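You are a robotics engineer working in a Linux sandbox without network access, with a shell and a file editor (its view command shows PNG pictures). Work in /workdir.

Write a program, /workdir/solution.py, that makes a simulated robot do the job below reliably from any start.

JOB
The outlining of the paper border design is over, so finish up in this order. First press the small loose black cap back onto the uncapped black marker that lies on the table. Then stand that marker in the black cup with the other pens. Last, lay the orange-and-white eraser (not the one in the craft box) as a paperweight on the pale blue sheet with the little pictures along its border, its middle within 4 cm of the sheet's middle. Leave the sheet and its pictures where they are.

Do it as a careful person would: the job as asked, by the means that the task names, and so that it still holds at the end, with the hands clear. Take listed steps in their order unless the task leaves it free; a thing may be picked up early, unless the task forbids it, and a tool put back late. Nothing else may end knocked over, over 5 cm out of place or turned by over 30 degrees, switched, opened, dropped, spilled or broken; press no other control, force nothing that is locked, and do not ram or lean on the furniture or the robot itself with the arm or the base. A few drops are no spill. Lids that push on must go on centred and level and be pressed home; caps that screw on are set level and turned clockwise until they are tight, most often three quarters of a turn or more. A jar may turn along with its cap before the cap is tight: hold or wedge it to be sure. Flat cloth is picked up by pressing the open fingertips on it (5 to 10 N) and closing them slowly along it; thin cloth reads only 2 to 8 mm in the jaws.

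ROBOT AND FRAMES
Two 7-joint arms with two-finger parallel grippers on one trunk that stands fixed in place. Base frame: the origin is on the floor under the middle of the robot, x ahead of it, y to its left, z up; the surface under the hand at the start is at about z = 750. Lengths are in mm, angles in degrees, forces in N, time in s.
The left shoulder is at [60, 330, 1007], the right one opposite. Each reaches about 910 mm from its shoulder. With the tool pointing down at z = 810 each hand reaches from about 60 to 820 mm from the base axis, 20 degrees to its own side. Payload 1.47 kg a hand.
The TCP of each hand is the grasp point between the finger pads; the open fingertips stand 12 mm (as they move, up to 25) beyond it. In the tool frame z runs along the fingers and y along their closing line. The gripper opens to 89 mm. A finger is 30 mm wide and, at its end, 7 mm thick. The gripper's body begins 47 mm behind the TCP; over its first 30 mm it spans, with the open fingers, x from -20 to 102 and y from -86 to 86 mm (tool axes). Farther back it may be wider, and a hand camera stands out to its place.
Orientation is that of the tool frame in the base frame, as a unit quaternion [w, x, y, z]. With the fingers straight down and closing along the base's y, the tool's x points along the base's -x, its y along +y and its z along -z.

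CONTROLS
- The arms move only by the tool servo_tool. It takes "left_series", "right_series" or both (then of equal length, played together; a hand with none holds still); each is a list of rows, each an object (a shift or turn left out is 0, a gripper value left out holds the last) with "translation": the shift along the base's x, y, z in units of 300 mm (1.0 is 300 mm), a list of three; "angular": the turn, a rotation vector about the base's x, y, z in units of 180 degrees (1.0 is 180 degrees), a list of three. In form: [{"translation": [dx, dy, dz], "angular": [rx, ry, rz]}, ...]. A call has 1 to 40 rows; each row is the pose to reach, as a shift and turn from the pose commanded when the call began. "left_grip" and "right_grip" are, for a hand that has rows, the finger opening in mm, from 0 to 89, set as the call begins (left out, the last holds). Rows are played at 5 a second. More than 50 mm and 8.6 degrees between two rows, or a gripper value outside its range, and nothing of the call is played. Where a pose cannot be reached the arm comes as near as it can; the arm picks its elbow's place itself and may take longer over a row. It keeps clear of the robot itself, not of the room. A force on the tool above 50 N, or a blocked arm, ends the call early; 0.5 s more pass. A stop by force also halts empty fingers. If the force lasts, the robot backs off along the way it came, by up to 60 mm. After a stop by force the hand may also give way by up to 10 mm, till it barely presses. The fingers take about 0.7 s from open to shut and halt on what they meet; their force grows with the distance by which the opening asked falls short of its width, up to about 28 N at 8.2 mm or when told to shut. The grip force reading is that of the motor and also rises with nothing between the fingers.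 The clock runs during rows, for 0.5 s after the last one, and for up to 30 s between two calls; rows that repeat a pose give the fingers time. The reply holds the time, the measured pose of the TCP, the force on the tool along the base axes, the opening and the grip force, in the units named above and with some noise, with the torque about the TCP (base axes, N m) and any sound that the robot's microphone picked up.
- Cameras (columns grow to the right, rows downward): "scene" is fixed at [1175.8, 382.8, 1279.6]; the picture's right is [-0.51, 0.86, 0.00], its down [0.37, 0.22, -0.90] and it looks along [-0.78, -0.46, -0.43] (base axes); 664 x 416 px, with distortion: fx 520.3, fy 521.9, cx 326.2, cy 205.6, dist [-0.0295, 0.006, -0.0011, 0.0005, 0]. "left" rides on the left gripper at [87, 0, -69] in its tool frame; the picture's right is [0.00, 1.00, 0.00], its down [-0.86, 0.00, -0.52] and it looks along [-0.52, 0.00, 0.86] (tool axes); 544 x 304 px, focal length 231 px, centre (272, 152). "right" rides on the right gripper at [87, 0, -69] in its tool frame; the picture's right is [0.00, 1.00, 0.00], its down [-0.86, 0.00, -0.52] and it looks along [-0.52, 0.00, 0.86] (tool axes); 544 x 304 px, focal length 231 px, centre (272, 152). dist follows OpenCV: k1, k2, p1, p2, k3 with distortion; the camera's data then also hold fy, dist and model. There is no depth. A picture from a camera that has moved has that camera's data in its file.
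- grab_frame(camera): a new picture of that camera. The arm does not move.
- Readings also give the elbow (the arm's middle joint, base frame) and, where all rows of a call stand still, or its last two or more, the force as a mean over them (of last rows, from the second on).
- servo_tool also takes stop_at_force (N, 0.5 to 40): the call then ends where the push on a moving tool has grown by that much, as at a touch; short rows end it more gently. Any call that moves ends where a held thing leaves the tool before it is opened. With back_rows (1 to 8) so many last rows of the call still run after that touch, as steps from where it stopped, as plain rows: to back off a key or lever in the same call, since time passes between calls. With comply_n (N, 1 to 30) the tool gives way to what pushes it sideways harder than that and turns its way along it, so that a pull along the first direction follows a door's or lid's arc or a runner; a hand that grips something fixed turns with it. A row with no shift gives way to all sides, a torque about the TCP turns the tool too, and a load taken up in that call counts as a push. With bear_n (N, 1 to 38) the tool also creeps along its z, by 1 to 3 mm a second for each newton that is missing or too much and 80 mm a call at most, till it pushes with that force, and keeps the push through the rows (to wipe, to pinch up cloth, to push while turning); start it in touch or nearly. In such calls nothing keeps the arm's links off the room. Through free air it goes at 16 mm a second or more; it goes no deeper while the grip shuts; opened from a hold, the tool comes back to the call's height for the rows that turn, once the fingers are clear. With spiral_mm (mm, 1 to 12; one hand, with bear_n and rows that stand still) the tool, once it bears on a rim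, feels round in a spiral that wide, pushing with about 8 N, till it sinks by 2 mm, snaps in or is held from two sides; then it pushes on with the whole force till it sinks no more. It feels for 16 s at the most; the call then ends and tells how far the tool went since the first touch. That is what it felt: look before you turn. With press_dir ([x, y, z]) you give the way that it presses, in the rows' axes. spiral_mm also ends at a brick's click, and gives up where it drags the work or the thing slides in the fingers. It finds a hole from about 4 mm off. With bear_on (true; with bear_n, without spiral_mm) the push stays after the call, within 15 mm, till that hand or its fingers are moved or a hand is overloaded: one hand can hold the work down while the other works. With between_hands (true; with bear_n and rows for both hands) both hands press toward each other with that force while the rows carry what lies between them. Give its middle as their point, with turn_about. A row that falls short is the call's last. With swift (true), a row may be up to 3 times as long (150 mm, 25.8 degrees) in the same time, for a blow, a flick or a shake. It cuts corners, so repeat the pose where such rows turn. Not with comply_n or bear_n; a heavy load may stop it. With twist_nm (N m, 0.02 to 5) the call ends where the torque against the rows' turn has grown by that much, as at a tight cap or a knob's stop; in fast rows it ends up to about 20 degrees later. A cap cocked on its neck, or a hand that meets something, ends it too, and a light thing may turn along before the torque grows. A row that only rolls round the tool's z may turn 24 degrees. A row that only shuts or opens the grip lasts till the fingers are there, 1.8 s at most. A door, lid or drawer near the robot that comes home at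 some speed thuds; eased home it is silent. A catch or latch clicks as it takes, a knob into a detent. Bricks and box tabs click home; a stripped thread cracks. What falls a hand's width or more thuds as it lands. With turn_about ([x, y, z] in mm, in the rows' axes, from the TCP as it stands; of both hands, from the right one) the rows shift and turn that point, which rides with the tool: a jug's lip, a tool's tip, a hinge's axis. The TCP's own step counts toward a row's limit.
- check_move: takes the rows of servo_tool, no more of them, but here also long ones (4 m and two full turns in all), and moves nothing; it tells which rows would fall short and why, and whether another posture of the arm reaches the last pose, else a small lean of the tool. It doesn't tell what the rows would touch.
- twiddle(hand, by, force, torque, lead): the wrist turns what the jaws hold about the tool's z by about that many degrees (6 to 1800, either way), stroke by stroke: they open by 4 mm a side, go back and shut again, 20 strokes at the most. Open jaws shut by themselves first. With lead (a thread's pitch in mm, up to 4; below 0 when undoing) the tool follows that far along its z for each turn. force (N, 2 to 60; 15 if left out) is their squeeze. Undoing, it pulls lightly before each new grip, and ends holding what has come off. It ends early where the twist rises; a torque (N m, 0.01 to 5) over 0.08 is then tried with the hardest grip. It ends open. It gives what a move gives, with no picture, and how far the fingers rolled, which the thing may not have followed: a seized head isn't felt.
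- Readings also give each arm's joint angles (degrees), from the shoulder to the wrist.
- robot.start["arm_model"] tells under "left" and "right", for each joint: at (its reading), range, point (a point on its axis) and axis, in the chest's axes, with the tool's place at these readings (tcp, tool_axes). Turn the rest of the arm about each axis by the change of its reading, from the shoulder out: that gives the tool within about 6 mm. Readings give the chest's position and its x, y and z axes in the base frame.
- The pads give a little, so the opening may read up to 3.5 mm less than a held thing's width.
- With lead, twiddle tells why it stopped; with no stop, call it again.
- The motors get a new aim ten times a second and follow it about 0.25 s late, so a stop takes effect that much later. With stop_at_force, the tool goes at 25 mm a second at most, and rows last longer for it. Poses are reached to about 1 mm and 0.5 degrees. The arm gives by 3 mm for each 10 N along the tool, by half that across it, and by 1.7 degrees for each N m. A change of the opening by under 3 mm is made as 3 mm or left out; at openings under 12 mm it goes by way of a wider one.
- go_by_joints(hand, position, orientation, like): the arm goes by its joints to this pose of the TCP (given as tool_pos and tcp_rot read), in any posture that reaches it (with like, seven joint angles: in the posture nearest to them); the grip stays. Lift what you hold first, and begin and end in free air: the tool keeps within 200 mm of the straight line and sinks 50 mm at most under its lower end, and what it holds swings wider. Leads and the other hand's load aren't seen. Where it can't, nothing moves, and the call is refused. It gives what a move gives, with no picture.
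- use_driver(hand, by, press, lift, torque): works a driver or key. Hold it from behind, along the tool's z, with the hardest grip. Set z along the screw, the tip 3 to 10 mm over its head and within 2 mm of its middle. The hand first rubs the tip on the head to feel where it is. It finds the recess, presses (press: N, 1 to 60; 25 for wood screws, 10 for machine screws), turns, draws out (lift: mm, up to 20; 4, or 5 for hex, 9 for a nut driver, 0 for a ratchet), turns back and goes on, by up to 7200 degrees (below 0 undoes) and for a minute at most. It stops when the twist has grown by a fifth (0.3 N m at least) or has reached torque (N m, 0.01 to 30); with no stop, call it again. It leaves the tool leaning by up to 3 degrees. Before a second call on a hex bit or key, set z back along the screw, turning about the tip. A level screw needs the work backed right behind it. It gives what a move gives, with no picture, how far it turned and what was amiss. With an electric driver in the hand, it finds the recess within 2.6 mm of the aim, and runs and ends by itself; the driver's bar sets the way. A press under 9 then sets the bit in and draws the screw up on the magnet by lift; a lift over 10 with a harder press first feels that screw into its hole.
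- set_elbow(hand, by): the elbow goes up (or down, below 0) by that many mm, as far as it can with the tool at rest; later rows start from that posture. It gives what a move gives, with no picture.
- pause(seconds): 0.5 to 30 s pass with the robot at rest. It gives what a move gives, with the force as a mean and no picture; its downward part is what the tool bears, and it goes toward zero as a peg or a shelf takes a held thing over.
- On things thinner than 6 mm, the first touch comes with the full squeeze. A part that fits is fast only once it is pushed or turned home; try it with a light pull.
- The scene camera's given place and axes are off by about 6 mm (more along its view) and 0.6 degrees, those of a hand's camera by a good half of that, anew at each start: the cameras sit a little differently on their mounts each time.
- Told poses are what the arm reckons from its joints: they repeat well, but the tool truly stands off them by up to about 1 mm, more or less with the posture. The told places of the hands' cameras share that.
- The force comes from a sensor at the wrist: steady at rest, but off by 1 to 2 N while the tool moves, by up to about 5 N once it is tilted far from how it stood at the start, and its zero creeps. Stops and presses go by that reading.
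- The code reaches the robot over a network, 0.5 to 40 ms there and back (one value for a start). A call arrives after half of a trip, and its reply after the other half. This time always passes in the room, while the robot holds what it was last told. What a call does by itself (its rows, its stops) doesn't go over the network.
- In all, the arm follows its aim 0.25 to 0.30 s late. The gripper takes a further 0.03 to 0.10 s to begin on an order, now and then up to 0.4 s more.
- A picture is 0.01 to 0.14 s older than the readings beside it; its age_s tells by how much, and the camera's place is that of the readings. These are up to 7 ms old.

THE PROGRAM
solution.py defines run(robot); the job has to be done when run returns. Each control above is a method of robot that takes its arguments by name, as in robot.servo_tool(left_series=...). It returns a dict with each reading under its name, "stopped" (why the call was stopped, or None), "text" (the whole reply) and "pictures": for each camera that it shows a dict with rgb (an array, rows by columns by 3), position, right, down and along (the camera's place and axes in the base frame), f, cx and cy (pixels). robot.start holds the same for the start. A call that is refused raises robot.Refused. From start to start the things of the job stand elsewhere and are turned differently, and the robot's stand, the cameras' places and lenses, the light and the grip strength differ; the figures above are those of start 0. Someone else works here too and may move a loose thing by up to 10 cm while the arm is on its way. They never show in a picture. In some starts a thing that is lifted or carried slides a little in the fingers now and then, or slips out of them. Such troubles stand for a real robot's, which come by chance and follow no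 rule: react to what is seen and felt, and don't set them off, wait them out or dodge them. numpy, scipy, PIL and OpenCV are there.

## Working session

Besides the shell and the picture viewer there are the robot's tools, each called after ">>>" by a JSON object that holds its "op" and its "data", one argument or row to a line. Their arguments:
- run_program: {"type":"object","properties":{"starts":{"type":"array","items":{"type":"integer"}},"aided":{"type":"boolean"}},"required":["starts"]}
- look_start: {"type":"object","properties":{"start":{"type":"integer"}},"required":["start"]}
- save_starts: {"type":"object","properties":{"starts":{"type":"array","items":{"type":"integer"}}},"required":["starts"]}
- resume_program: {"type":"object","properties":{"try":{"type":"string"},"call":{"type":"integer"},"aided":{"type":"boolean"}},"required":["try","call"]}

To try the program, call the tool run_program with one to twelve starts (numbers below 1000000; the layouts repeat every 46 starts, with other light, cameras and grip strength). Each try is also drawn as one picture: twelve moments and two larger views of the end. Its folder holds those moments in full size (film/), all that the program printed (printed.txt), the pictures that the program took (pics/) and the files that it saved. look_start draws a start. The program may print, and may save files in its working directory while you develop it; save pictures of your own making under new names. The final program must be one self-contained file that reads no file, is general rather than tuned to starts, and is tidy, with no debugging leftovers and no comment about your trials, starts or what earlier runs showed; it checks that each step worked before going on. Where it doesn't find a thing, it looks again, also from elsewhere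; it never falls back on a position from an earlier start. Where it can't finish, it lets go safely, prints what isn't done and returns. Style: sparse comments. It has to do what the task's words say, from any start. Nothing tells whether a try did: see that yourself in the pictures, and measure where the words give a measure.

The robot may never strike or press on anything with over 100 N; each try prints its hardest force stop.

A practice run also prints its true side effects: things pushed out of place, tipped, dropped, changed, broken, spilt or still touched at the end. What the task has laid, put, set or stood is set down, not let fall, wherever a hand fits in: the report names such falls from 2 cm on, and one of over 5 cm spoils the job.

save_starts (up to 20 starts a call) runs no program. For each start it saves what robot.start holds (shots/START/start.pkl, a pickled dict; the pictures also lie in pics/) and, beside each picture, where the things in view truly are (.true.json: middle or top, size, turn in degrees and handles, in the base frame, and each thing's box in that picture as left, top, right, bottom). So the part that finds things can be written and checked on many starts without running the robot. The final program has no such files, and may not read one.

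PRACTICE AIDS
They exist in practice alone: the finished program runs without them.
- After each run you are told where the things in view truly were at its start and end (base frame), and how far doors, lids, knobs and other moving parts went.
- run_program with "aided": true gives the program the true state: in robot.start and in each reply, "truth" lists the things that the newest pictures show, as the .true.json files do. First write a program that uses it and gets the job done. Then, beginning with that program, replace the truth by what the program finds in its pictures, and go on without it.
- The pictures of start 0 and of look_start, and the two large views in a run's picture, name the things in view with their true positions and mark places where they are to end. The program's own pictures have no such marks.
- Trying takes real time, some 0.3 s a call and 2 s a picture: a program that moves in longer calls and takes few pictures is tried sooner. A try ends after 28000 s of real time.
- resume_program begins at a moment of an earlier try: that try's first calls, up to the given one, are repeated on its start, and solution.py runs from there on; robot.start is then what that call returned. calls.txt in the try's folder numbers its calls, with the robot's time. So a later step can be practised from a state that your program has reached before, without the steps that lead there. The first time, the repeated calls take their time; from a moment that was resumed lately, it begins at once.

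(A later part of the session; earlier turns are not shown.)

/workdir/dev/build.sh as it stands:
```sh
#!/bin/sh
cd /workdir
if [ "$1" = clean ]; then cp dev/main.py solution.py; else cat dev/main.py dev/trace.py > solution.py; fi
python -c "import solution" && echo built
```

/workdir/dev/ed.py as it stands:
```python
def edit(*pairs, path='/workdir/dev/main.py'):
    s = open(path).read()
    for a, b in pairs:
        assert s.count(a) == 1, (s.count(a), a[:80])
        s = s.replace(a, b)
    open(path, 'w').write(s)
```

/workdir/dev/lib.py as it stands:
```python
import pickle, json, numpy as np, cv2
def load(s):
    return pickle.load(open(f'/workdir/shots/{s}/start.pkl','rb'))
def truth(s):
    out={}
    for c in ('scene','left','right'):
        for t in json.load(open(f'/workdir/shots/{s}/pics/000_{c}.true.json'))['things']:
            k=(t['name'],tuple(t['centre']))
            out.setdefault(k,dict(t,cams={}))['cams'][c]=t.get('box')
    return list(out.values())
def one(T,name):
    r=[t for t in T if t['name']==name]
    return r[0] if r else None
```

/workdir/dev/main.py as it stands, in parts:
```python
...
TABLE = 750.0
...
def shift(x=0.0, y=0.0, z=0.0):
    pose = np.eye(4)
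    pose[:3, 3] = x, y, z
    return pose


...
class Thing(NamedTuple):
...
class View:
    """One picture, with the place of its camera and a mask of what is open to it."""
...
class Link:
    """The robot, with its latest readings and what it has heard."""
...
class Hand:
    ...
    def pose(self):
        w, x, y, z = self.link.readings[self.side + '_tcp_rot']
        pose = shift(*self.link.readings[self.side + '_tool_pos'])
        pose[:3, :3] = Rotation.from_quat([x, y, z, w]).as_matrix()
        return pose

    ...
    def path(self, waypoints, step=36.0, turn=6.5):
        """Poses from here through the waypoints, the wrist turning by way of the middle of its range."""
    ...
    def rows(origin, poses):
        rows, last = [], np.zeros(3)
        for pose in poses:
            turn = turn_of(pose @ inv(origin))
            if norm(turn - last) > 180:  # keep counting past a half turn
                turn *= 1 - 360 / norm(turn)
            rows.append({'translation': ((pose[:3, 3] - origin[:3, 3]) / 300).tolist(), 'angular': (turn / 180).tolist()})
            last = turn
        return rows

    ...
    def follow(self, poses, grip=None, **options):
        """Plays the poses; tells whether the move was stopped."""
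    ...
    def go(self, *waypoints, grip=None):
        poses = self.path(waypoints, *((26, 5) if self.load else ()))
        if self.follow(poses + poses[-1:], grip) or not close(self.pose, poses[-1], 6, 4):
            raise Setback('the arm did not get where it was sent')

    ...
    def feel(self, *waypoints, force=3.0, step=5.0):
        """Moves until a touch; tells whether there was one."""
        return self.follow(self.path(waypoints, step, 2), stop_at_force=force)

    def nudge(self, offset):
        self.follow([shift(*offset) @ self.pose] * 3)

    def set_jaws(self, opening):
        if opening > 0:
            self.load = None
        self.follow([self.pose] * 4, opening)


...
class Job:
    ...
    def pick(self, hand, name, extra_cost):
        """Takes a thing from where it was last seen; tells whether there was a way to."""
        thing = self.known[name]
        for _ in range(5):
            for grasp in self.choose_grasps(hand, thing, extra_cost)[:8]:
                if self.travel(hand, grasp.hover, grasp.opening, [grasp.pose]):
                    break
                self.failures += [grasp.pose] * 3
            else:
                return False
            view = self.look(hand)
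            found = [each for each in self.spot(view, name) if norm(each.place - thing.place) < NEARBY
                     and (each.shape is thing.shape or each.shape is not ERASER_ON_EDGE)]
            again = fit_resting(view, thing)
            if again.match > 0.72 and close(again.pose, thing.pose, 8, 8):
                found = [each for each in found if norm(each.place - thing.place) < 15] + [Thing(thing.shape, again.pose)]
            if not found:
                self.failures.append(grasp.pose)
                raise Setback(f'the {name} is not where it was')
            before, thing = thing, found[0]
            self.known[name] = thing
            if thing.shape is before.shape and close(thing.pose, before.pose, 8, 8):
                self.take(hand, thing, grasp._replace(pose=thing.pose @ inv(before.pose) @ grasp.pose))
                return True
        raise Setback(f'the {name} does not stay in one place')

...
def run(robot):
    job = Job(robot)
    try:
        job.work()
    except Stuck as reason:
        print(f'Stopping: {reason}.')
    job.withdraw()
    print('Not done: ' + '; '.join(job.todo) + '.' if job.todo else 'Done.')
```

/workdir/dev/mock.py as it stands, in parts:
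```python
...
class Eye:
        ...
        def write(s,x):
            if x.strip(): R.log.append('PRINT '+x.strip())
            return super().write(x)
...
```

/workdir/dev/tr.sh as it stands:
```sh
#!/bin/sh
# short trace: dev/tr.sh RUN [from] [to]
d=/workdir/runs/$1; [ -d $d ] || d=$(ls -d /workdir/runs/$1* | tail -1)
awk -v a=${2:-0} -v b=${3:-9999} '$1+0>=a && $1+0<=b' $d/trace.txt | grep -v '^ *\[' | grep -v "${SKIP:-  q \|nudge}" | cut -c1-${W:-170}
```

```bash
cd /workdir; for r in 035_start36 036_start43 036_start45; do echo $r; SKIP='  q \|check:' dev/tr.sh $r 3 20 | grep -v 'locate'; done; SKIP='  q \|check:' dev/tr.sh 036_start45 195 225
```

```text
035_start36
  3   spot view3 marker = (<BARE [436.9 180.6 755.5] y0> <BARE [437.  180.6 755.5] y0> +16)
  5   travel left [[448.9 180.6 840.7] h0 l0] 33 ([[448.9 180.6 775.7] h0 l0]) = True
  6   spot view6 marker = (<BARE [436.8 180.6 755.5] y-0> <BARE [436.7 180.6 755.5] y-0> +19)
  6 > take left <BARE [436.8 180.6 755.5] y-0> <G c0.0 [[448.8 180.5 775.7] h-0 l0] w11>
  8   feel left [[448.8 180.5 783.7] h-0 l0] = False
  9   feel left [[448.8 180.5 768.3] h-0 l0] = True
 10   nudge left [ 0.  -0.  -0.9] F [-0.2  0.   0.2] 
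 12 !! take the fingers did not get round the marker
 14   travel left [[447.1 173.  899. ] h-22 l10] 89 = True
 15   spot view15 marker = (<BARE [420.6 279.9 755.5] y62> <BARE [420.6 280.  755.5] y62> +14)
 17   travel left [[426.3 290.5 840.7] h62 l0] 33 ([[426.3 290.5 775.7] h62 l0]) = True
 18   spot view18 marker = (<BARE [420.  279.5 755.5] y61> <BARE [420.1 279.5 755.5] y61> +16)
 18 > take left <BARE [420.  279.5 755.5] y61> <G c0.5 [[425.8 290.  775.7] h61 l0] w11>
 20   feel left [[425.8 290.  783.7] h61 l0] = False
036_start43
  3   spot view3 marker = (<BARE [387.5 230.8 755.5] y-0> <BARE [388.1 230.8 755.5] y-0> +19)
  5   travel left [[399.5 230.8 840.7] h-0 l0] 33 ([[399.5 230.8 775.7] h-0 l0]) = True
  6   spot view6 marker = (<BARE [386.8 230.7 755.5] y-0> <BARE [387.1 230.7 755.5] y-0> +18)
  6 > take left <BARE [386.8 230.7 755.5] y-0> <G c0.0 [[398.8 230.6 775.7] h-0 l0] w11>
  8   feel left [[398.8 230.6 783.7] h-0 l0] = False
  9   feel left [[398.8 230.6 768.3] h-0 l0] = True
 10 !! take the fingers did not get round the marker
 12   travel left [[402.5 226.6 900. ] h-17 l10] 89 = True
 13   spot view13 marker = (<BARE [336.8 255.7 755.5] y-1> <BARE [337.  255.7 755.5] y-1> +22)
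 15   travel left [[348.8 255.5 840.7] h-1 l0] 33 ([[348.8 255.5 775.7] h-1 l0]) = True
 16   spot view16 marker = (<BARE [335.6 255.6 755.5] y-1> <BARE [335.5 255.6 755.5] y-1> +15)
 16 > take left <BARE [335.6 255.6 755.5] y-1> <G c0.0 [[347.6 255.4 775.7] h-1 l0] w11>
 18   feel left [[347.6 255.4 783.7] h-1 l0] = False
 19   feel left [[347.6 255.4 768.3] h-1 l0] = True
 20   nudge left [ 0.  -0.  -0.9] F [-0.1 -0.1  0.1] 
036_start45
  3   travel left [[401.2 222.1 902.8] h-17 l10] 89 = True
  4   spot view4 marker = (<BARE [387.7 231.4 755.5] y0> <BARE [387.9 231.4 755.5] y0> +17)
  6   travel left [[399.7 231.5 840.7] h0 l0] 33 ([[399.7 231.5 775.7] h0 l0]) = True
  7   spot view7 marker = (<BARE [387.3 231.2 755.5] y-0> <BARE [387.3 231.2 755.5] y-0> +15)
  7 > take left <BARE [387.3 231.2 755.5] y-0> <G c0.0 [[399.3 231.2 775.7] h-0 l0] w11>
  9   feel left [[399.3 231.2 783.7] h-0 l0] = False
 10   feel left [[399.3 231.2 768.3] h-0 l0] = True
 11   nudge left [-0.  -0.  -0.9] F [-0.2 -0.2 -0.2] 
 13 !! take the fingers did not get round the marker
 15   travel left [[402.9 224.  902.8] h-17 l10] 89 = True
 16   spot view16 marker = (<BARE [318.7 226.7 755.5] y1> <BARE [318.5 226.7 755.5] y1> +19)
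 18   travel left [[330.7 226.8 840.7] h1 l0] 33 ([[330.7 226.8 775.7] h1 l0]) = True
 19   spot view19 marker = (<BARE [318.4 227.4 755.5] y1> <BARE [318.4 227.4 755.5] y1> +12)
 19 > take left <BARE [318.4 227.4 755.5] y1> <G c0.0 [[330.4 227.5 775.7] h1 l0] w11>
195   travel right [[ 737.1 -121.6  979.7] h17 l34] 89 = True
196   spot view196 sheet = (<SHEET [ 788.1 -106.8  750. ] y3>)
196 > locate right eraser
198   travel right [[314.9 -63.1 902.3] h46 l10] 89 = True
199   spot view199 eraser = (<ERASER [306.4 -74.3 756. ] y-153>)
201   travel right [[314.5 -90.3 838. ] h117 l22] 84 ([[305.2 -72.  777. ] h117 l22]) = True
202   spot view202 eraser = ()
202 > take right <ERASER [306.4 -73.6 756. ] y-153> <G c4.1 [[305.2 -71.3 777. ] h117 l22] w62>
204   feel right [[305.2 -71.3 785. ] h117 l22] = False
205   feel right [[305.2 -71.3 764.1] h117 l22] = True
206   nudge right [ 2.7 -0.  -6.6] F [ 0.5 -0.9 -0.4] 
209 > put_down right ((4.2 [[ 764.1 -122.8  756. ] h0 l0]) (4.2 [[ 764.1 -122.8  756. ] h15 l0]) +1078)
212   travel right [[ 789.8 -106.   841.1] h15 l22] = True
213   feel right [[ 789.8 -106.   786.1] h15 l22] = False
214   feel right [[ 789.8 -106.   768.1] h15 l22] = True
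215   nudge right [ 0.4 -0.  -0.9] F [ 0.2  0.6 -0.1] 
217 > locate right sheet
220   travel right [[ 739.5 -119.3  979.6] h17 l34] 89 = True
221   spot view221 sheet = (<SHEET [ 786.2 -101.3  750. ] y4>)
221 > locate right eraser
223   travel right [[ 772.5 -109.2  902.1] h17 l22] 89 = True
224   spot view224 eraser = (<ERASER [ 787.2 -106.3  756. ] y105>)
224 > park left
```

```bash
cd /workdir && cat > /tmp/probe.py <<'EOF'

def _probe(robot):
    link = Link(robot); h = link.hands[1]
    def shot(tag):
        p = robot.grab_frame(camera='right')['pictures']['right']; robot.pause(seconds=0.5)
        print(tag, h.pose[:3, 3], h.opening, h.force)
    shot('above')
    h.feel(shift(z=-18) @ h.pose, force=2.5, step=1.5); shot('touched')
    h.nudge(Z); shot('eased')
    h.set_jaws(min(h.opening + 18, 89)); shot('opened')
    h.go(shift(z=10) @ h.pose); shot('lifted')
_run = _probe
EOF
cat dev/main.py dev/trace.py /tmp/probe.py dev/probe.py > solution.py && python -c "import solution" && echo ok
```

```text
ok
```

>>> {"op": "resume_program", "data": {
  "try": "036_start45",
  "call": 213
}}

```text
start 45: the program ran to its end; ended at 338 s after 16 calls; force stops 0; side effects: none; picture: runs/037_start45/film.png
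truly, at the start (base frame, mm): permanent marker middle [387.0, 230.0, 756.0], turned 90.0 degrees; pen cup middle [569.0, 38.0, 796.0], turned 37.0 degrees; eraser middle [306.0, -74.0, 756.0], turned -152.0 degrees; border sheet middle [787.0, -105.0, 750.0], its own corners [[904.0, -237.0, 750.0], [885.0, 41.0, 750.0], [670.0, 27.0, 750.0], [689.0, -252.0, 750.0]], 100% lying open; felt pen cap middle [530.0, 46.0, 886.0], turned -93.0 degrees; whiteboard marker cap middle [554.0, 29.0, 871.0], turned -24.0 degrees; felt pen cap middle [537.0, 65.0, 894.0], turned -144.0 degrees; paint marker cap middle [569.0, 20.0, 864.0], turned 72.0 degrees; felt pen cap middle [552.0, 76.0, 888.0], turned 167.0 degrees; highlighter cap middle [584.0, 32.0, 848.0], turned -173.0 degrees; gel pen cap middle [572.0, 78.0, 882.0], turned 119.0 degrees; ballpoint pen cap middle [588.0, 73.0, 876.0], turned 75.0 degrees; felt pen middle [538.0, 44.0, 826.0], turned -93.0 degrees; whiteboard marker middle [554.0, 29.0, 818.0], turned -24.0 degrees; paint marker middle [569.0, 20.0, 815.0], turned 72.0 degrees; felt pen middle [544.0, 59.0, 830.0], turned -144.0 degrees
truly, at the end (base frame, mm): permanent marker middle [568.0, 45.0, 821.0], turned -139.0 degrees; pen cup middle [569.0, 38.0, 796.0], turned 37.0 degrees; eraser middle [787.0, -105.0, 756.0], turned 105.0 degrees; border sheet middle [787.0, -105.0, 750.0], its own corners [[904.0, -237.0, 750.0], [886.0, 41.0, 750.0], [670.0, 27.0, 750.0], [688.0, -252.0, 750.0]], 100% lying open; jacket cut-out middle [885.0, -125.0, 751.0], its own corners [[895.0, -143.0, 751.0], [891.0, -108.0, 750.0], [873.0, -120.0, 750.0], [870.0, -138.0, 752.0]], 100% lying open; book cut-out middle [886.0, -85.0, 751.0], its own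 corners [[894.0, -93.0, 751.0], [887.0, -75.0, 750.0], [877.0, -83.0, 750.0], [883.0, -98.0, 751.0]], 100% lying open; coffee cup cut-out middle [878.0, -43.0, 751.0], its own corners [[889.0, -50.0, 751.0], [884.0, -36.0, 751.0], [871.0, -35.0, 751.0], [869.0, -49.0, 751.0]], 100% lying open; box latch middle [817.0, 14.0, 779.0], turned to 128.0 degrees (shut 0.0, open 128.0); tulip vase cut-out middle [889.0, -176.0, 751.0], its own corners [[898.0, -197.0, 751.0], [896.0, -157.0, 750.0], [879.0, -159.0, 752.0], [884.0, -198.0, 750.0]], 100% lying open; desk cut-out middle [795.0, -240.0, 751.0], its own corners [[831.0, -242.0, 750.0], [824.0, -234.0, 751.0], [770.0, -237.0, 751.0], [761.0, -247.0, 750.0]], 100% lying open; binder clip jaw middle [765.0, 37.0, 760.0], turned to -0.0 degrees (shut 0.0, open 35.0); binder clip middle [760.0, 37.0, 758.0], turned 3.0 degrees; backpack cut-out middle [722.0, -237.0, 751.0], its own corners [[753.0, -247.0, 750.0], [734.0, -221.0, 751.0], [699.0, -225.0, 751.0], [694.0, -251.0, 751.0]], 100% lying open; binder clip middle [734.0, 36.0, 758.0], turned -175.0 degrees; binder clip jaw middle [730.0, 35.0, 760.0], turned to -0.0 degrees (shut 0.0, open 35.0); laptop cut-out middle [877.0, -228.0, 751.0], its own corners [[901.0, -238.0, 750.0], [901.0, -213.0, 751.0], [845.0, -227.0, 750.0], [849.0, -241.0, 750.0]], 100% lying open
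truly, parts that move: roller drum turns from 0 (shut) to 360 (open) degrees: 0.6 at the start, 0.6 to 0.6 on the way, 0.6 at the end; box latch turns from 0 (shut) to 128 (open) degrees: 128 at the start, 128 to 128 on the way, 128 at the end; binder clip jaw turns from 0 (shut) to 35 (open) degrees: -0 at the start, -0 to -0 on the way, -0 at the end; binder clip jaw turns from 0 (shut) to 35 (open) degrees: -0 at the start, -0 to -0 on the way, -0 at the end; binder clip jaw turns from 0 (shut) to 35 (open) degrees: -0 at the start, -0 to -0 on the way, -0 at the end
above [ 790.1 -106.1  786.1] 62.0 [ 0.2 -0.6  0.3]
touched [ 790.4 -106.1  776.2] 62.0 [ 0.4 -0.6  1.1]
eased [ 790.5 -106.   777.4] 62.0 [ 0.3 -0.5  0.3]
opened [ 790.5 -105.9  777.4] 80.0 [ 0.2 -0.5  0.4]
lifted [ 790.3 -106.3  786.9] 80.0 [ 0.1 -0.6  0.5]
cpu 0 calls 14
```

```bash
cd /workdir && sed -n 211,222p runs/036_start45/calls.txt; cat > solution.py <<'EOF'
def run(robot):
    r = robot.start
    print(r['right_tool_pos'], r['right_gripper_width'], r['right_wrist_force'])
    robot.grab_frame(camera='right')
EOF
```

```text
211 316.8 s check_move
212 323.9 s servo_tool
213 327.0 s servo_tool
214 329.6 s servo_tool
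215 330.7 s servo_tool
216 332.2 s servo_tool
217 333.4 s servo_tool
218 334.5 s go_by_joints
219 334.5 s check_move
220 336.2 s servo_tool
221 336.2 s grab_frame
222 337.4 s check_move
```

>>> {"op": "resume_program", "data": {
  "try": "036_start45",
  "call": 216
}}

```text
start 45: the program ran to its end; ended at 332 s after 1 calls; force stops 0; side effects: none; picture: runs/038_start45/film.png
truly, at the start (base frame, mm): permanent marker middle [387.0, 230.0, 756.0], turned 90.0 degrees; pen cup middle [569.0, 38.0, 796.0], turned 37.0 degrees; eraser middle [306.0, -74.0, 756.0], turned -152.0 degrees; border sheet middle [787.0, -105.0, 750.0], its own corners [[904.0, -237.0, 750.0], [885.0, 41.0, 750.0], [670.0, 27.0, 750.0], [689.0, -252.0, 750.0]], 100% lying open; felt pen cap middle [530.0, 46.0, 886.0], turned -93.0 degrees; whiteboard marker cap middle [554.0, 29.0, 871.0], turned -24.0 degrees; felt pen cap middle [537.0, 65.0, 894.0], turned -144.0 degrees; paint marker cap middle [569.0, 20.0, 864.0], turned 72.0 degrees; felt pen cap middle [552.0, 76.0, 888.0], turned 167.0 degrees; highlighter cap middle [584.0, 32.0, 848.0], turned -173.0 degrees; gel pen cap middle [572.0, 78.0, 882.0], turned 119.0 degrees; ballpoint pen cap middle [588.0, 73.0, 876.0], turned 75.0 degrees; felt pen middle [538.0, 44.0, 826.0], turned -93.0 degrees; whiteboard marker middle [554.0, 29.0, 818.0], turned -24.0 degrees; paint marker middle [569.0, 20.0, 815.0], turned 72.0 degrees; felt pen middle [544.0, 59.0, 830.0], turned -144.0 degrees
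truly, at the end (base frame, mm): permanent marker middle [568.0, 45.0, 821.0], turned -139.0 degrees; pen cup middle [569.0, 38.0, 796.0], turned 37.0 degrees; eraser middle [786.0, -105.0, 756.0], turned 106.0 degrees; border sheet middle [785.0, -99.0, 750.0], its own corners [[903.0, -231.0, 750.0], [883.0, 48.0, 750.0], [667.0, 32.0, 750.0], [687.0, -246.0, 750.0]], 100% lying open; jacket cut-out middle [883.0, -118.0, 751.0], its own corners [[894.0, -136.0, 751.0], [889.0, -101.0, 750.0], [872.0, -113.0, 750.0], [869.0, -132.0, 752.0]], 100% lying open; book cut-out middle [884.0, -79.0, 751.0], its own corners [[892.0, -86.0, 751.0], [885.0, -68.0, 750.0], [875.0, -76.0, 750.0], [881.0, -92.0, 751.0]], 100% lying open; coffee cup cut-out middle [876.0, -36.0, 751.0], its own corners [[887.0, -43.0, 751.0], [882.0, -29.0, 751.0], [869.0, -28.0, 751.0], [867.0, -42.0, 751.0]], 100% lying open; tulip vase cut-out middle [888.0, -169.0, 751.0], its own corners [[896.0, -190.0, 751.0], [895.0, -150.0, 750.0], [877.0, -153.0, 752.0], [883.0, -191.0, 750.0]], 100% lying open; box latch middle [817.0, 14.0, 779.0], turned to 128.0 degrees (shut 0.0, open 128.0); desk cut-out middle [794.0, -234.0, 751.0], its own corners [[830.0, -236.0, 750.0], [823.0, -228.0, 751.0], [769.0, -231.0, 751.0], [760.0, -241.0, 750.0]], 100% lying open; binder clip middle [760.0, 37.0, 758.0], turned 3.0 degrees; backpack cut-out middle [721.0, -231.0, 751.0], its own corners [[752.0, -242.0, 750.0], [733.0, -215.0, 751.0], [698.0, -219.0, 751.0], [693.0, -246.0, 751.0]], 100% lying open; laptop cut-out middle [876.0, -221.0, 751.0], its own corners [[900.0, -231.0, 750.0], [900.0, -206.0, 751.0], [844.0, -221.0, 750.0], [848.0, -235.0, 750.0]], 100% lying open; paper tape roll middle [859.0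, 59.0, 765.0], turned 90.0 degrees; binder clip jaw middle [727.0, 71.0, 760.0], turned to -0.0 degrees (shut 0.0, open 35.0); button tub middle [799.0, 93.0, 777.0], turned 94.0 degrees
truly, parts that move: roller drum turns from 0 (shut) to 360 (open) degrees: 0.6 at the start, 0.6 to 0.6 on the way, 0.6 at the end; box latch turns from 0 (shut) to 128 (open) degrees: 128 at the start, 128 to 128 on the way, 128 at the end; binder clip jaw turns from 0 (shut) to 35 (open) degrees: -0 at the start, -0 to -0 on the way, -0 at the end; binder clip jaw turns from 0 (shut) to 35 (open) degrees: -0 at the start, -0 to -0 on the way, -0 at the end; binder clip jaw turns from 0 (shut) to 35 (open) degrees: -0 at the start, -0 to -0 on the way, -0 at the end
[789.5, -106.8, 777.1] 80.0 [0.2, -0.6, 0.4]
```

>>> {"op": "resume_program", "data": {
  "try": "036_start45",
  "call": 215
}}

```text
start 45: the program ran to its end; ended at 331 s after 1 calls; force stops 0; side effects: spare eraser is still touched; picture: runs/039_start45/film.png
truly, at the start (base frame, mm): permanent marker middle [387.0, 230.0, 756.0], turned 90.0 degrees; pen cup middle [569.0, 38.0, 796.0], turned 37.0 degrees; eraser middle [306.0, -74.0, 756.0], turned -152.0 degrees; border sheet middle [787.0, -105.0, 750.0], its own corners [[904.0, -237.0, 750.0], [885.0, 41.0, 750.0], [670.0, 27.0, 750.0], [689.0, -252.0, 750.0]], 100% lying open; felt pen cap middle [530.0, 46.0, 886.0], turned -93.0 degrees; whiteboard marker cap middle [554.0, 29.0, 871.0], turned -24.0 degrees; felt pen cap middle [537.0, 65.0, 894.0], turned -144.0 degrees; paint marker cap middle [569.0, 20.0, 864.0], turned 72.0 degrees; felt pen cap middle [552.0, 76.0, 888.0], turned 167.0 degrees; highlighter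 cap middle [584.0, 32.0, 848.0], turned -173.0 degrees; gel pen cap middle [572.0, 78.0, 882.0], turned 119.0 degrees; ballpoint pen cap middle [588.0, 73.0, 876.0], turned 75.0 degrees; felt pen middle [538.0, 44.0, 826.0], turned -93.0 degrees; whiteboard marker middle [554.0, 29.0, 818.0], turned -24.0 degrees; paint marker middle [569.0, 20.0, 815.0], turned 72.0 degrees; felt pen middle [544.0, 59.0, 830.0], turned -144.0 degrees
truly, at the end (base frame, mm): permanent marker middle [568.0, 45.0, 821.0], turned -139.0 degrees; pen cup middle [569.0, 38.0, 796.0], turned 37.0 degrees; eraser middle [787.0, -106.0, 757.0], turned 105.0 degrees; border sheet middle [785.0, -99.0, 750.0], its own corners [[903.0, -231.0, 750.0], [883.0, 48.0, 750.0], [667.0, 32.0, 750.0], [688.0, -246.0, 750.0]], 100% lying open; jacket cut-out middle [883.0, -118.0, 751.0], its own corners [[894.0, -136.0, 751.0], [889.0, -101.0, 750.0], [872.0, -113.0, 750.0], [869.0, -132.0, 752.0]], 100% lying open; book cut-out middle [884.0, -79.0, 751.0], its own corners [[892.0, -86.0, 751.0], [885.0, -68.0, 750.0], [875.0, -76.0, 750.0], [881.0, -92.0, 751.0]], 100% lying open; coffee cup cut-out middle [876.0, -36.0, 751.0], its own corners [[887.0, -43.0, 751.0], [882.0, -29.0, 751.0], [869.0, -28.0, 751.0], [867.0, -42.0, 751.0]], 100% lying open; tulip vase cut-out middle [888.0, -169.0, 751.0], its own corners [[897.0, -190.0, 751.0], [895.0, -150.0, 750.0], [877.0, -153.0, 752.0], [883.0, -191.0, 750.0]], 100% lying open; box latch middle [817.0, 14.0, 779.0], turned to 128.0 degrees (shut 0.0, open 128.0); desk cut-out middle [794.0, -234.0, 751.0], its own corners [[830.0, -236.0, 750.0], [823.0, -228.0, 751.0], [769.0, -231.0, 751.0], [760.0, -241.0, 750.0]], 100% lying open; backpack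 cut-out middle [721.0, -231.0, 751.0], its own corners [[752.0, -242.0, 750.0], [733.0, -215.0, 751.0], [698.0, -219.0, 751.0], [693.0, -246.0, 751.0]], 100% lying open; laptop cut-out middle [876.0, -221.0, 751.0], its own corners [[900.0, -231.0, 750.0], [900.0, -206.0, 751.0], [844.0, -221.0, 750.0], [848.0, -235.0, 750.0]], 100% lying open; paper tape roll middle [859.0, 59.0, 765.0], turned 90.0 degrees; binder clip jaw middle [727.0, 71.0, 760.0], turned to -0.0 degrees (shut 0.0, open 35.0); button tub middle [799.0, 93.0, 777.0], turned 94.0 degrees; compartment box middle [812.0, 94.0, 770.0], turned 94.0 degrees
truly, parts that move: roller drum turns from 0 (shut) to 360 (open) degrees: 0.6 at the start, 0.6 to 0.6 on the way, 0.6 at the end; box latch turns from 0 (shut) to 128 (open) degrees: 128 at the start, 128 to 128 on the way, 128 at the end; binder clip jaw turns from 0 (shut) to 35 (open) degrees: -0 at the start, -0 to -0 on the way, -0 at the end; binder clip jaw turns from 0 (shut) to 35 (open) degrees: -0 at the start, -0 to -0 on the way, -0 at the end; binder clip jaw turns from 0 (shut) to 35 (open) degrees: -0 at the start, -0 to -0 on the way, -0 at the end
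[789.4, -106.8, 777.1] 62.0 [0.4, -0.6, 0.2]
```

```bash
cd /workdir && cat > /tmp/probe.py <<'EOF'

def _probe(robot):
    link = Link(robot); h = link.hands[1]; top = h.pose
    def shot():
        h.go(top); h.go(top)
        p = robot.grab_frame(camera='right')['pictures']['right']
        return cv2.cvtColor(p['rgb'], cv2.COLOR_RGB2GRAY), View(p, h.pose @ h.mount)
    def ground(v, px):
        r = np.column_stack([(px - v.centre) / v.f, np.ones(len(px))]) @ v.axes
        return v.eye + r * ((TABLE - v.eye[2]) / r[:, 2])[:, None]
    a, va = shot()
    rng = np.random.default_rng(1)
    for k in range(24):
        force, step = ((2.5, 1.5), (1.5, 0.6))[k % 2]
        t = shift(*rng.uniform(-2, 2, 2), rng.uniform(-1, 1)) @ top
        h.go(t)
        s = h.feel(shift(z=-18) @ t, force=force, step=step); z, f = h.pose[2, 3], h.force
        h.nudge(Z)
        b, vb = shot()
        m = np.zeros_like(a); m[:70, 120:500] = 255; m[:200, 450:530] = 255
        p0 = cv2.goodFeaturesToTrack(a, 25, 0.05, 8, mask=m)
        p1, ok, _ = cv2.calcOpticalFlowPyrLK(a, b, p0, None)
        d = np.median(ground(vb, p1[:, 0]) - ground(va, p0[:, 0]), 0)
        print(force, s, f'z {z:.1f} F {f[2]:.1f} shift {norm(d):.1f}')
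        a, va = b, vb
_run = _probe
EOF
cat dev/main.py dev/trace.py /tmp/probe.py dev/probe.py > solution.py && python -c "import solution" && echo ok
```

```text
ok
```

>>> {"op": "resume_program", "data": {
  "try": "036_start45",
  "call": 213
}}

```text
start 45: the program crashed; ended at 365 s after 34 calls; force stops 0; side effects: none; picture: runs/040_start45/film.png
truly, at the start (base frame, mm): permanent marker middle [387.0, 230.0, 756.0], turned 90.0 degrees; pen cup middle [569.0, 38.0, 796.0], turned 37.0 degrees; eraser middle [306.0, -74.0, 756.0], turned -152.0 degrees; border sheet middle [787.0, -105.0, 750.0], its own corners [[904.0, -237.0, 750.0], [885.0, 41.0, 750.0], [670.0, 27.0, 750.0], [689.0, -252.0, 750.0]], 100% lying open; felt pen cap middle [530.0, 46.0, 886.0], turned -93.0 degrees; whiteboard marker cap middle [554.0, 29.0, 871.0], turned -24.0 degrees; felt pen cap middle [537.0, 65.0, 894.0], turned -144.0 degrees; paint marker cap middle [569.0, 20.0, 864.0], turned 72.0 degrees; felt pen cap middle [552.0, 76.0, 888.0], turned 167.0 degrees; highlighter cap middle [584.0, 32.0, 848.0], turned -173.0 degrees; gel pen cap middle [572.0, 78.0, 882.0], turned 119.0 degrees; ballpoint pen cap middle [588.0, 73.0, 876.0], turned 75.0 degrees; felt pen middle [538.0, 44.0, 826.0], turned -93.0 degrees; whiteboard marker middle [554.0, 29.0, 818.0], turned -24.0 degrees; paint marker middle [569.0, 20.0, 815.0], turned 72.0 degrees; felt pen middle [544.0, 59.0, 830.0], turned -144.0 degrees
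truly, at the end (base frame, mm): permanent marker middle [568.0, 45.0, 821.0], turned -139.0 degrees; pen cup middle [569.0, 38.0, 796.0], turned 37.0 degrees; eraser middle [803.0, -123.0, 756.0], turned 105.0 degrees; border sheet middle [788.0, -102.0, 750.0], its own corners [[906.0, -233.0, 750.0], [886.0, 45.0, 750.0], [671.0, 29.0, 750.0], [690.0, -249.0, 750.0]], 100% lying open; jacket cut-out middle [886.0, -121.0, 751.0], its own corners [[897.0, -139.0, 751.0], [892.0, -104.0, 750.0], [875.0, -116.0, 750.0], [872.0, -135.0, 752.0]], 100% lying open; book cut-out middle [887.0, -82.0, 751.0], its own corners [[895.0, -89.0, 751.0], [888.0, -71.0, 750.0], [879.0, -79.0, 750.0], [884.0, -95.0, 751.0]], 100% lying open; coffee cup cut-out middle [879.0, -40.0, 751.0], its own corners [[890.0, -46.0, 751.0], [885.0, -32.0, 751.0], [872.0, -31.0, 751.0], [870.0, -45.0, 751.0]], 100% lying open; box latch middle [817.0, 14.0, 779.0], turned to 128.0 degrees (shut 0.0, open 128.0); tulip vase cut-out middle [892.0, -172.0, 751.0], its own corners [[900.0, -193.0, 751.0], [898.0, -153.0, 750.0], [881.0, -155.0, 752.0], [887.0, -194.0, 750.0]], 100% lying open; desk cut-out middle [797.0, -236.0, 751.0], its own corners [[833.0, -238.0, 750.0], [826.0, -230.0, 751.0], [772.0, -234.0, 751.0], [763.0, -243.0, 750.0]], 100% lying open; binder clip jaw middle [765.0, 37.0, 760.0], turned to -0.0 degrees (shut 0.0, open 35.0); binder clip middle [760.0, 37.0, 758.0], turned 3.0 degrees; backpack cut-out middle [724.0, -233.0, 751.0], its own corners [[756.0, -244.0, 750.0], [736.0, -217.0, 751.0], [701.0, -222.0, 751.0], [697.0, -248.0, 751.0]], 100% lying open; laptop cut-out middle [879.0, -224.0, 751.0], its own corners [[904.0, -233.0, 750.0], [903.0, -208.0, 751.0],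 [847.0, -223.0, 750.0], [852.0, -237.0, 750.0]], 100% lying open; binder clip middle [734.0, 36.0, 758.0], turned -175.0 degrees; binder clip jaw middle [730.0, 35.0, 760.0], turned to -0.0 degrees (shut 0.0, open 35.0)
truly, parts that move: roller drum turns from 0 (shut) to 360 (open) degrees: 0.6 at the start, 0.6 to 0.6 on the way, 0.6 at the end; box latch turns from 0 (shut) to 128 (open) degrees: 128 at the start, 128 to 128 on the way, 128 at the end; binder clip jaw turns from 0 (shut) to 35 (open) degrees: -0 at the start, -0 to -0 on the way, -0 at the end; binder clip jaw turns from 0 (shut) to 35 (open) degrees: -0 at the start, -0 to -0 on the way, -0 at the end; binder clip jaw turns from 0 (shut) to 35 (open) degrees: -0 at the start, -0 to -0 on the way, -0 at the end
2.5 True z 776.2 F 1.0 shift 0.1
1.5 True z 776.1 F 0.6 shift 0.2
2.5 True z 776.3 F 1.1 shift 7.2
1.5 True z 776.1 F 0.9 shift 0.2
cpu 0 calls 32
Traceback (most recent call last):
  File "solution.py", line 1588, in run
    _run2(robot)
    ~~~~~^^^^^^^
  File "solution.py", line 1554, in run
    try: _run(_Robot(robot))
         ~~~~^^^^^^^^^^^^^^^
  File "solution.py", line 1576, in _probe
    b, vb = shot()
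            ~~~~^^
  File "solution.py", line 1562, in shot
    h.go(top); h.go(top)
               ~~~~^^^^^
  File "solution.py", line 640, in go
    raise Setback('the arm did not get where it was sent')
<run_path>.Setback: the arm did not get where it was sent
```

```bash
cd /workdir && python3 - <<'EOF'
s=open('/tmp/probe.py').read()
s=s.replace("h.go(top); h.go(top)","h.follow([top] * 3)").replace("default_rng(1)","default_rng(2)").replace("range(24)","range(30)")
s=s.replace("        h.go(t)\n","        h.follow([t] * 2)\n        if h.opening < 50: print('lost'); break\n")
s=s.replace("t = shift(*rng.uniform(-2, 2, 2), rng.uniform(-1, 1)) @ top","t = shift(*rng.uniform(-2, 2, 2), rng.uniform(-1, 1)) @ top")
s=s.replace("top = h.pose\n","top = shift(z=-5) @ h.pose\n").replace("shift(z=-18) @ t","shift(z=-13) @ t")
open('/tmp/probe.py','w').write(s)
EOF
cat dev/main.py dev/trace.py /tmp/probe.py dev/probe.py > solution.py && python -c "import solution" && echo ok
```

```text
ok
```

>>> {"op": "resume_program", "data": {
  "try": "036_start45",
  "call": 213
}}

```text
start 45: the program ran to its end; ended at 494 s after 154 calls; force stops 0; side effects: spare eraser is still touched; picture: runs/041_start45/film.png
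truly, at the start (base frame, mm): permanent marker middle [387.0, 230.0, 756.0], turned 90.0 degrees; pen cup middle [569.0, 38.0, 796.0], turned 37.0 degrees; eraser middle [306.0, -74.0, 756.0], turned -152.0 degrees; border sheet middle [787.0, -105.0, 750.0], its own corners [[904.0, -237.0, 750.0], [885.0, 41.0, 750.0], [670.0, 27.0, 750.0], [689.0, -252.0, 750.0]], 100% lying open; felt pen cap middle [530.0, 46.0, 886.0], turned -93.0 degrees; whiteboard marker cap middle [554.0, 29.0, 871.0], turned -24.0 degrees; felt pen cap middle [537.0, 65.0, 894.0], turned -144.0 degrees; paint marker cap middle [569.0, 20.0, 864.0], turned 72.0 degrees; felt pen cap middle [552.0, 76.0, 888.0], turned 167.0 degrees; highlighter cap middle [584.0, 32.0, 848.0], turned -173.0 degrees; gel pen cap middle [572.0, 78.0, 882.0], turned 119.0 degrees; ballpoint pen cap middle [588.0, 73.0, 876.0], turned 75.0 degrees; felt pen middle [538.0, 44.0, 826.0], turned -93.0 degrees; whiteboard marker middle [554.0, 29.0, 818.0], turned -24.0 degrees; paint marker middle [569.0, 20.0, 815.0], turned 72.0 degrees; felt pen middle [544.0, 59.0, 830.0], turned -144.0 degrees
truly, at the end (base frame, mm): permanent marker middle [568.0, 45.0, 821.0], turned -139.0 degrees; pen cup middle [569.0, 38.0, 796.0], turned 37.0 degrees; eraser middle [786.0, -105.0, 761.0], turned 105.0 degrees; border sheet middle [785.0, -99.0, 750.0], its own corners [[905.0, -229.0, 750.0], [882.0, 49.0, 750.0], [666.0, 31.0, 750.0], [689.0, -247.0, 750.0]], 100% lying open; jacket cut-out middle [884.0, -117.0, 751.0], its own corners [[894.0, -134.0, 751.0], [889.0, -100.0, 750.0], [872.0, -112.0, 750.0], [870.0, -130.0, 752.0]], 100% lying open; book cut-out middle [884.0, -77.0, 751.0], its own corners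 [[892.0, -84.0, 751.0], [885.0, -66.0, 750.0], [875.0, -74.0, 750.0], [881.0, -90.0, 751.0]], 100% lying open; coffee cup cut-out middle [876.0, -35.0, 751.0], its own corners [[887.0, -41.0, 751.0], [881.0, -28.0, 751.0], [868.0, -27.0, 751.0], [867.0, -41.0, 751.0]], 100% lying open; box latch middle [817.0, 14.0, 779.0], turned to 128.0 degrees (shut 0.0, open 128.0); tulip vase cut-out middle [889.0, -167.0, 751.0], its own corners [[898.0, -188.0, 751.0], [896.0, -148.0, 750.0], [878.0, -151.0, 752.0], [885.0, -189.0, 750.0]], 100% lying open; desk cut-out middle [797.0, -233.0, 751.0], its own corners [[833.0, -235.0, 750.0], [825.0, -227.0, 751.0], [771.0, -231.0, 751.0], [763.0, -241.0, 750.0]], 100% lying open; binder clip jaw middle [765.0, 37.0, 760.0], turned to -0.0 degrees (shut 0.0, open 35.0); binder clip middle [760.0, 37.0, 758.0], turned 3.0 degrees; backpack cut-out middle [724.0, -232.0, 751.0], its own corners [[755.0, -242.0, 750.0], [735.0, -216.0, 751.0], [700.0, -220.0, 751.0], [696.0, -247.0, 751.0]], 100% lying open; laptop cut-out middle [878.0, -219.0, 751.0], its own corners [[902.0, -229.0, 750.0], [901.0, -204.0, 751.0], [846.0, -220.0, 750.0], [851.0, -234.0, 750.0]], 100% lying open; binder clip middle [734.0, 36.0, 758.0], turned -175.0 degrees; binder clip jaw middle [730.0, 35.0, 760.0], turned to -0.0 degrees (shut 0.0, open 35.0)
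truly, parts that move: box latch turns from 0 (shut) to 128 (open) degrees: 128 at the start, 128 to 128 on the way, 128 at the end; binder clip jaw turns from 0 (shut) to 35 (open) degrees: -0 at the start, -0 to -0 on the way, -0 at the end; binder clip jaw turns from 0 (shut) to 35 (open) degrees: -0 at the start, -0 to -0 on the way, -0 at the end; binder clip jaw turns from 0 (shut) to 35 (open) degrees: -0 at the start, -0 to -0 on the way, -0 at the end
2.5 True z 776.2 F 1.0 shift 6.1
1.5 True z 776.1 F 0.5 shift 0.1
2.5 True z 776.3 F 1.1 shift 2.1
1.5 True z 776.2 F 0.4 shift 0.1
2.5 True z 776.3 F 0.9 shift 0.2
1.5 True z 776.4 F 0.5 shift 0.5
2.5 True z 776.3 F 0.9 shift 0.7
1.5 True z 776.0 F 0.4 shift 0.4
2.5 True z 776.4 F 0.9 shift 1.1
1.5 True z 776.5 F 1.1 shift 0.4
2.5 True z 776.1 F 1.1 shift 0.2
1.5 True z 776.3 F 1.0 shift 0.1
2.5 True z 776.2 F 1.1 shift 0.3
1.5 True z 776.4 F 0.8 shift 0.5
2.5 True z 776.3 F 1.0 shift 0.3
1.5 True z 776.1 F 1.1 shift 0.3
2.5 True z 776.2 F 1.4 shift 0.4
1.5 True z 776.3 F 0.9 shift 0.2
2.5 True z 776.2 F 1.1 shift 0.2
1.5 True z 776.5 F 1.5 shift 0.1
2.5 True z 776.2 F 0.8 shift 1.2
1.5 True z 776.6 F 1.0 shift 0.1
2.5 True z 776.3 F 1.1 shift 3.6
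1.5 True z 776.7 F 1.4 shift 0.5
2.5 True z 776.2 F 1.1 shift 0.1
1.5 True z 776.3 F 0.7 shift 0.0
2.5 True z 776.1 F 1.3 shift 3.4
1.5 True z 776.4 F 1.0 shift 0.4
2.5 True z 775.9 F 0.7 shift 0.3
1.5 True z 776.2 F 0.9 shift 0.3
cpu 1 calls 152
```

```bash
cd /workdir && python3 - <<'EOF'
import sys; sys.path.insert(0,'dev')
from ed import edit
edit(
("            hand.feel(shift(z=-8) @ pose, force=2.5, step=1.5)\n            hand.nudge(Z)",
 "            hand.feel(shift(z=-8) @ pose, force=1.5, step=0.6)  # slowly, or paper underneath would shift\n            hand.nudge(Z)"),
)
EOF
awk 'length>120{print FILENAME": "FNR": "length}' dev/main.py; python3 -m pyflakes dev/main.py 2>&1 | head; python3 - <<'EOF'
import ast,re
s=open('/workdir/dev/main.py').read(); t=ast.parse(s)
names=[n.name for n in ast.walk(t) if isinstance(n,(ast.FunctionDef,ast.ClassDef))]+[x.id for n in t.body if isinstance(n,ast.Assign) for tg in n.targets for x in ast.walk(tg) if isinstance(x,ast.Name)]
print([n for n in names if len(re.findall(r'\b'+n+r'\b',s))<2])
for f in ast.walk(t):
    if isinstance(f,ast.FunctionDef):
        st={x.id for x in ast.walk(f) if isinstance(x,ast.Name) and isinstance(x.ctx,ast.Store)}|{a.arg for a in f.args.args}
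        ld={x.id for x in ast.walk(f) if isinstance(x,ast.Name) and isinstance(x.ctx,ast.Load)}
        u=st-ld-{'_','self'}
        if u: print(f.name,u)
EOF
```

```text
dev/main.py: 613: 122
dev/main.py: 985: 122
python3.13: No module named pyflakes
['run']
```

```bash
cd /workdir && python3 - <<'EOF'
import sys; sys.path.insert(0,'dev')
from ed import edit
edit(
("""            rows.append({'translation': ((pose[:3, 3] - origin[:3, 3]) / 300).tolist(), 'angular': (turn / 180).tolist()})
""","""            step = pose[:3, 3] - origin[:3, 3]
            rows.append({'translation': (step / 300).tolist(), 'angular': (turn / 180).tolist()})
"""),
("""                found = [each for each in found if norm(each.place - thing.place) < 15] + [Thing(thing.shape, again.pose)]
""","""                found = [each for each in found if norm(each.place - thing.place) < 15]
                found.append(Thing(thing.shape, again.pose))
"""),
("""    except Stuck as reason:
        print(f'Stopping: {reason}.')
""","""    except Exception as reason:  # whatever it is, the hands still have to let go
        print(f'Stopping: {reason}.')
"""),
)
EOF
sh dev/build.sh clean && awk 'length>120' solution.py | wc -l && grep -n '#' solution.py | grep -v '^[0-9]*: *# ---' ; grep -n 'open(\|import \|print(' solution.py; timeout 500 python3 dev/mock.py "range(0,46,3)" "[2]" 0.0005 0.1 2>&1 | tail -1
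```

```text
built
0
21:LIFT = 65  # above the odds and ends on the table
23:REACHES = 7, 5, 3, 2, 2  # pixels within which edges are sought, round by round
24:STIFFNESS = 1.1  # N per mm when the two hands push against each other
193:    parts: list  # convex bodies in the shape's own frame
194:    height: float  # of its middle when it rests on the table
198:    image: str = 'warmth'  # in which it is searched for
200:    edges: str = 'warmth'  # the image in which its outline is fitted
241:CUP_STEPS = (35, 0, 32), (40, 32, 65), (46, 65, 110), (56, 110, 177)  # radius, from and to what height
334:    seen: float = 0.0  # share of the outline that is in view
335:    match: float = 0.0  # share of that which lies on an edge
336:    weakest: float = 0.0  # the same for the worst of its four sides
377:    if shape.name == 'eraser':  # its sides may be lost in shadow
508:        self.load = None  # what it holds, posed in the tool frame
611:            if norm(turn - last) > 180:  # keep counting past a half turn
671:    ready: bool  # whether the thing is then held as the next step needs it
727:        self.known = {}  # where things on the table were last seen
729:        self.failures = []  # poses at which something went wrong
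854:            if reach > WRIST_REACH or bend < 3:  # near zero the wrist could turn over
1052:            hand.feel(shift(z=-8) @ pose, force=1.5, step=0.6)  # slowly, or paper underneath would shift
1154:    HANGING = shift(-8, 0, finger_end(12)) @ spin(65 * Y) @ shift(15 - DOME)  # the marker, held by its cap
1478:    except Exception as reason:  # whatever it is, the hands still have to let go
5:from collections import Counter
6:from contextlib import suppress
7:from dataclasses import dataclass
8:from itertools import chain, islice, product
9:from typing import Callable, NamedTuple
11:import cv2
12:import numpy as np
13:from numpy.linalg import inv, norm
14:from scipy.spatial.transform import Rotation
1456:                print(f'Trying again: {setback}.')
1471:                    print(f'While withdrawing: {setback}.')
1479:        print(f'Stopping: {reason}.')
1481:    print('Not done: ' + '; '.join(job.todo) + '.' if job.todo else 'Done.')
16 of 16 {'q3': 102, 'q5': 87, 'q7': 165, 'dev': 195, 'short': 0, 'noroute': 0} [('marker slipped out of fingers.', 13), ('cap slipped out of fingers.', 5), ('eraser slipped out of fingers.', 4), ('cap had to be moved to a better place first.', 3), ('marker had to be moved to a better place first.', 1)]
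```

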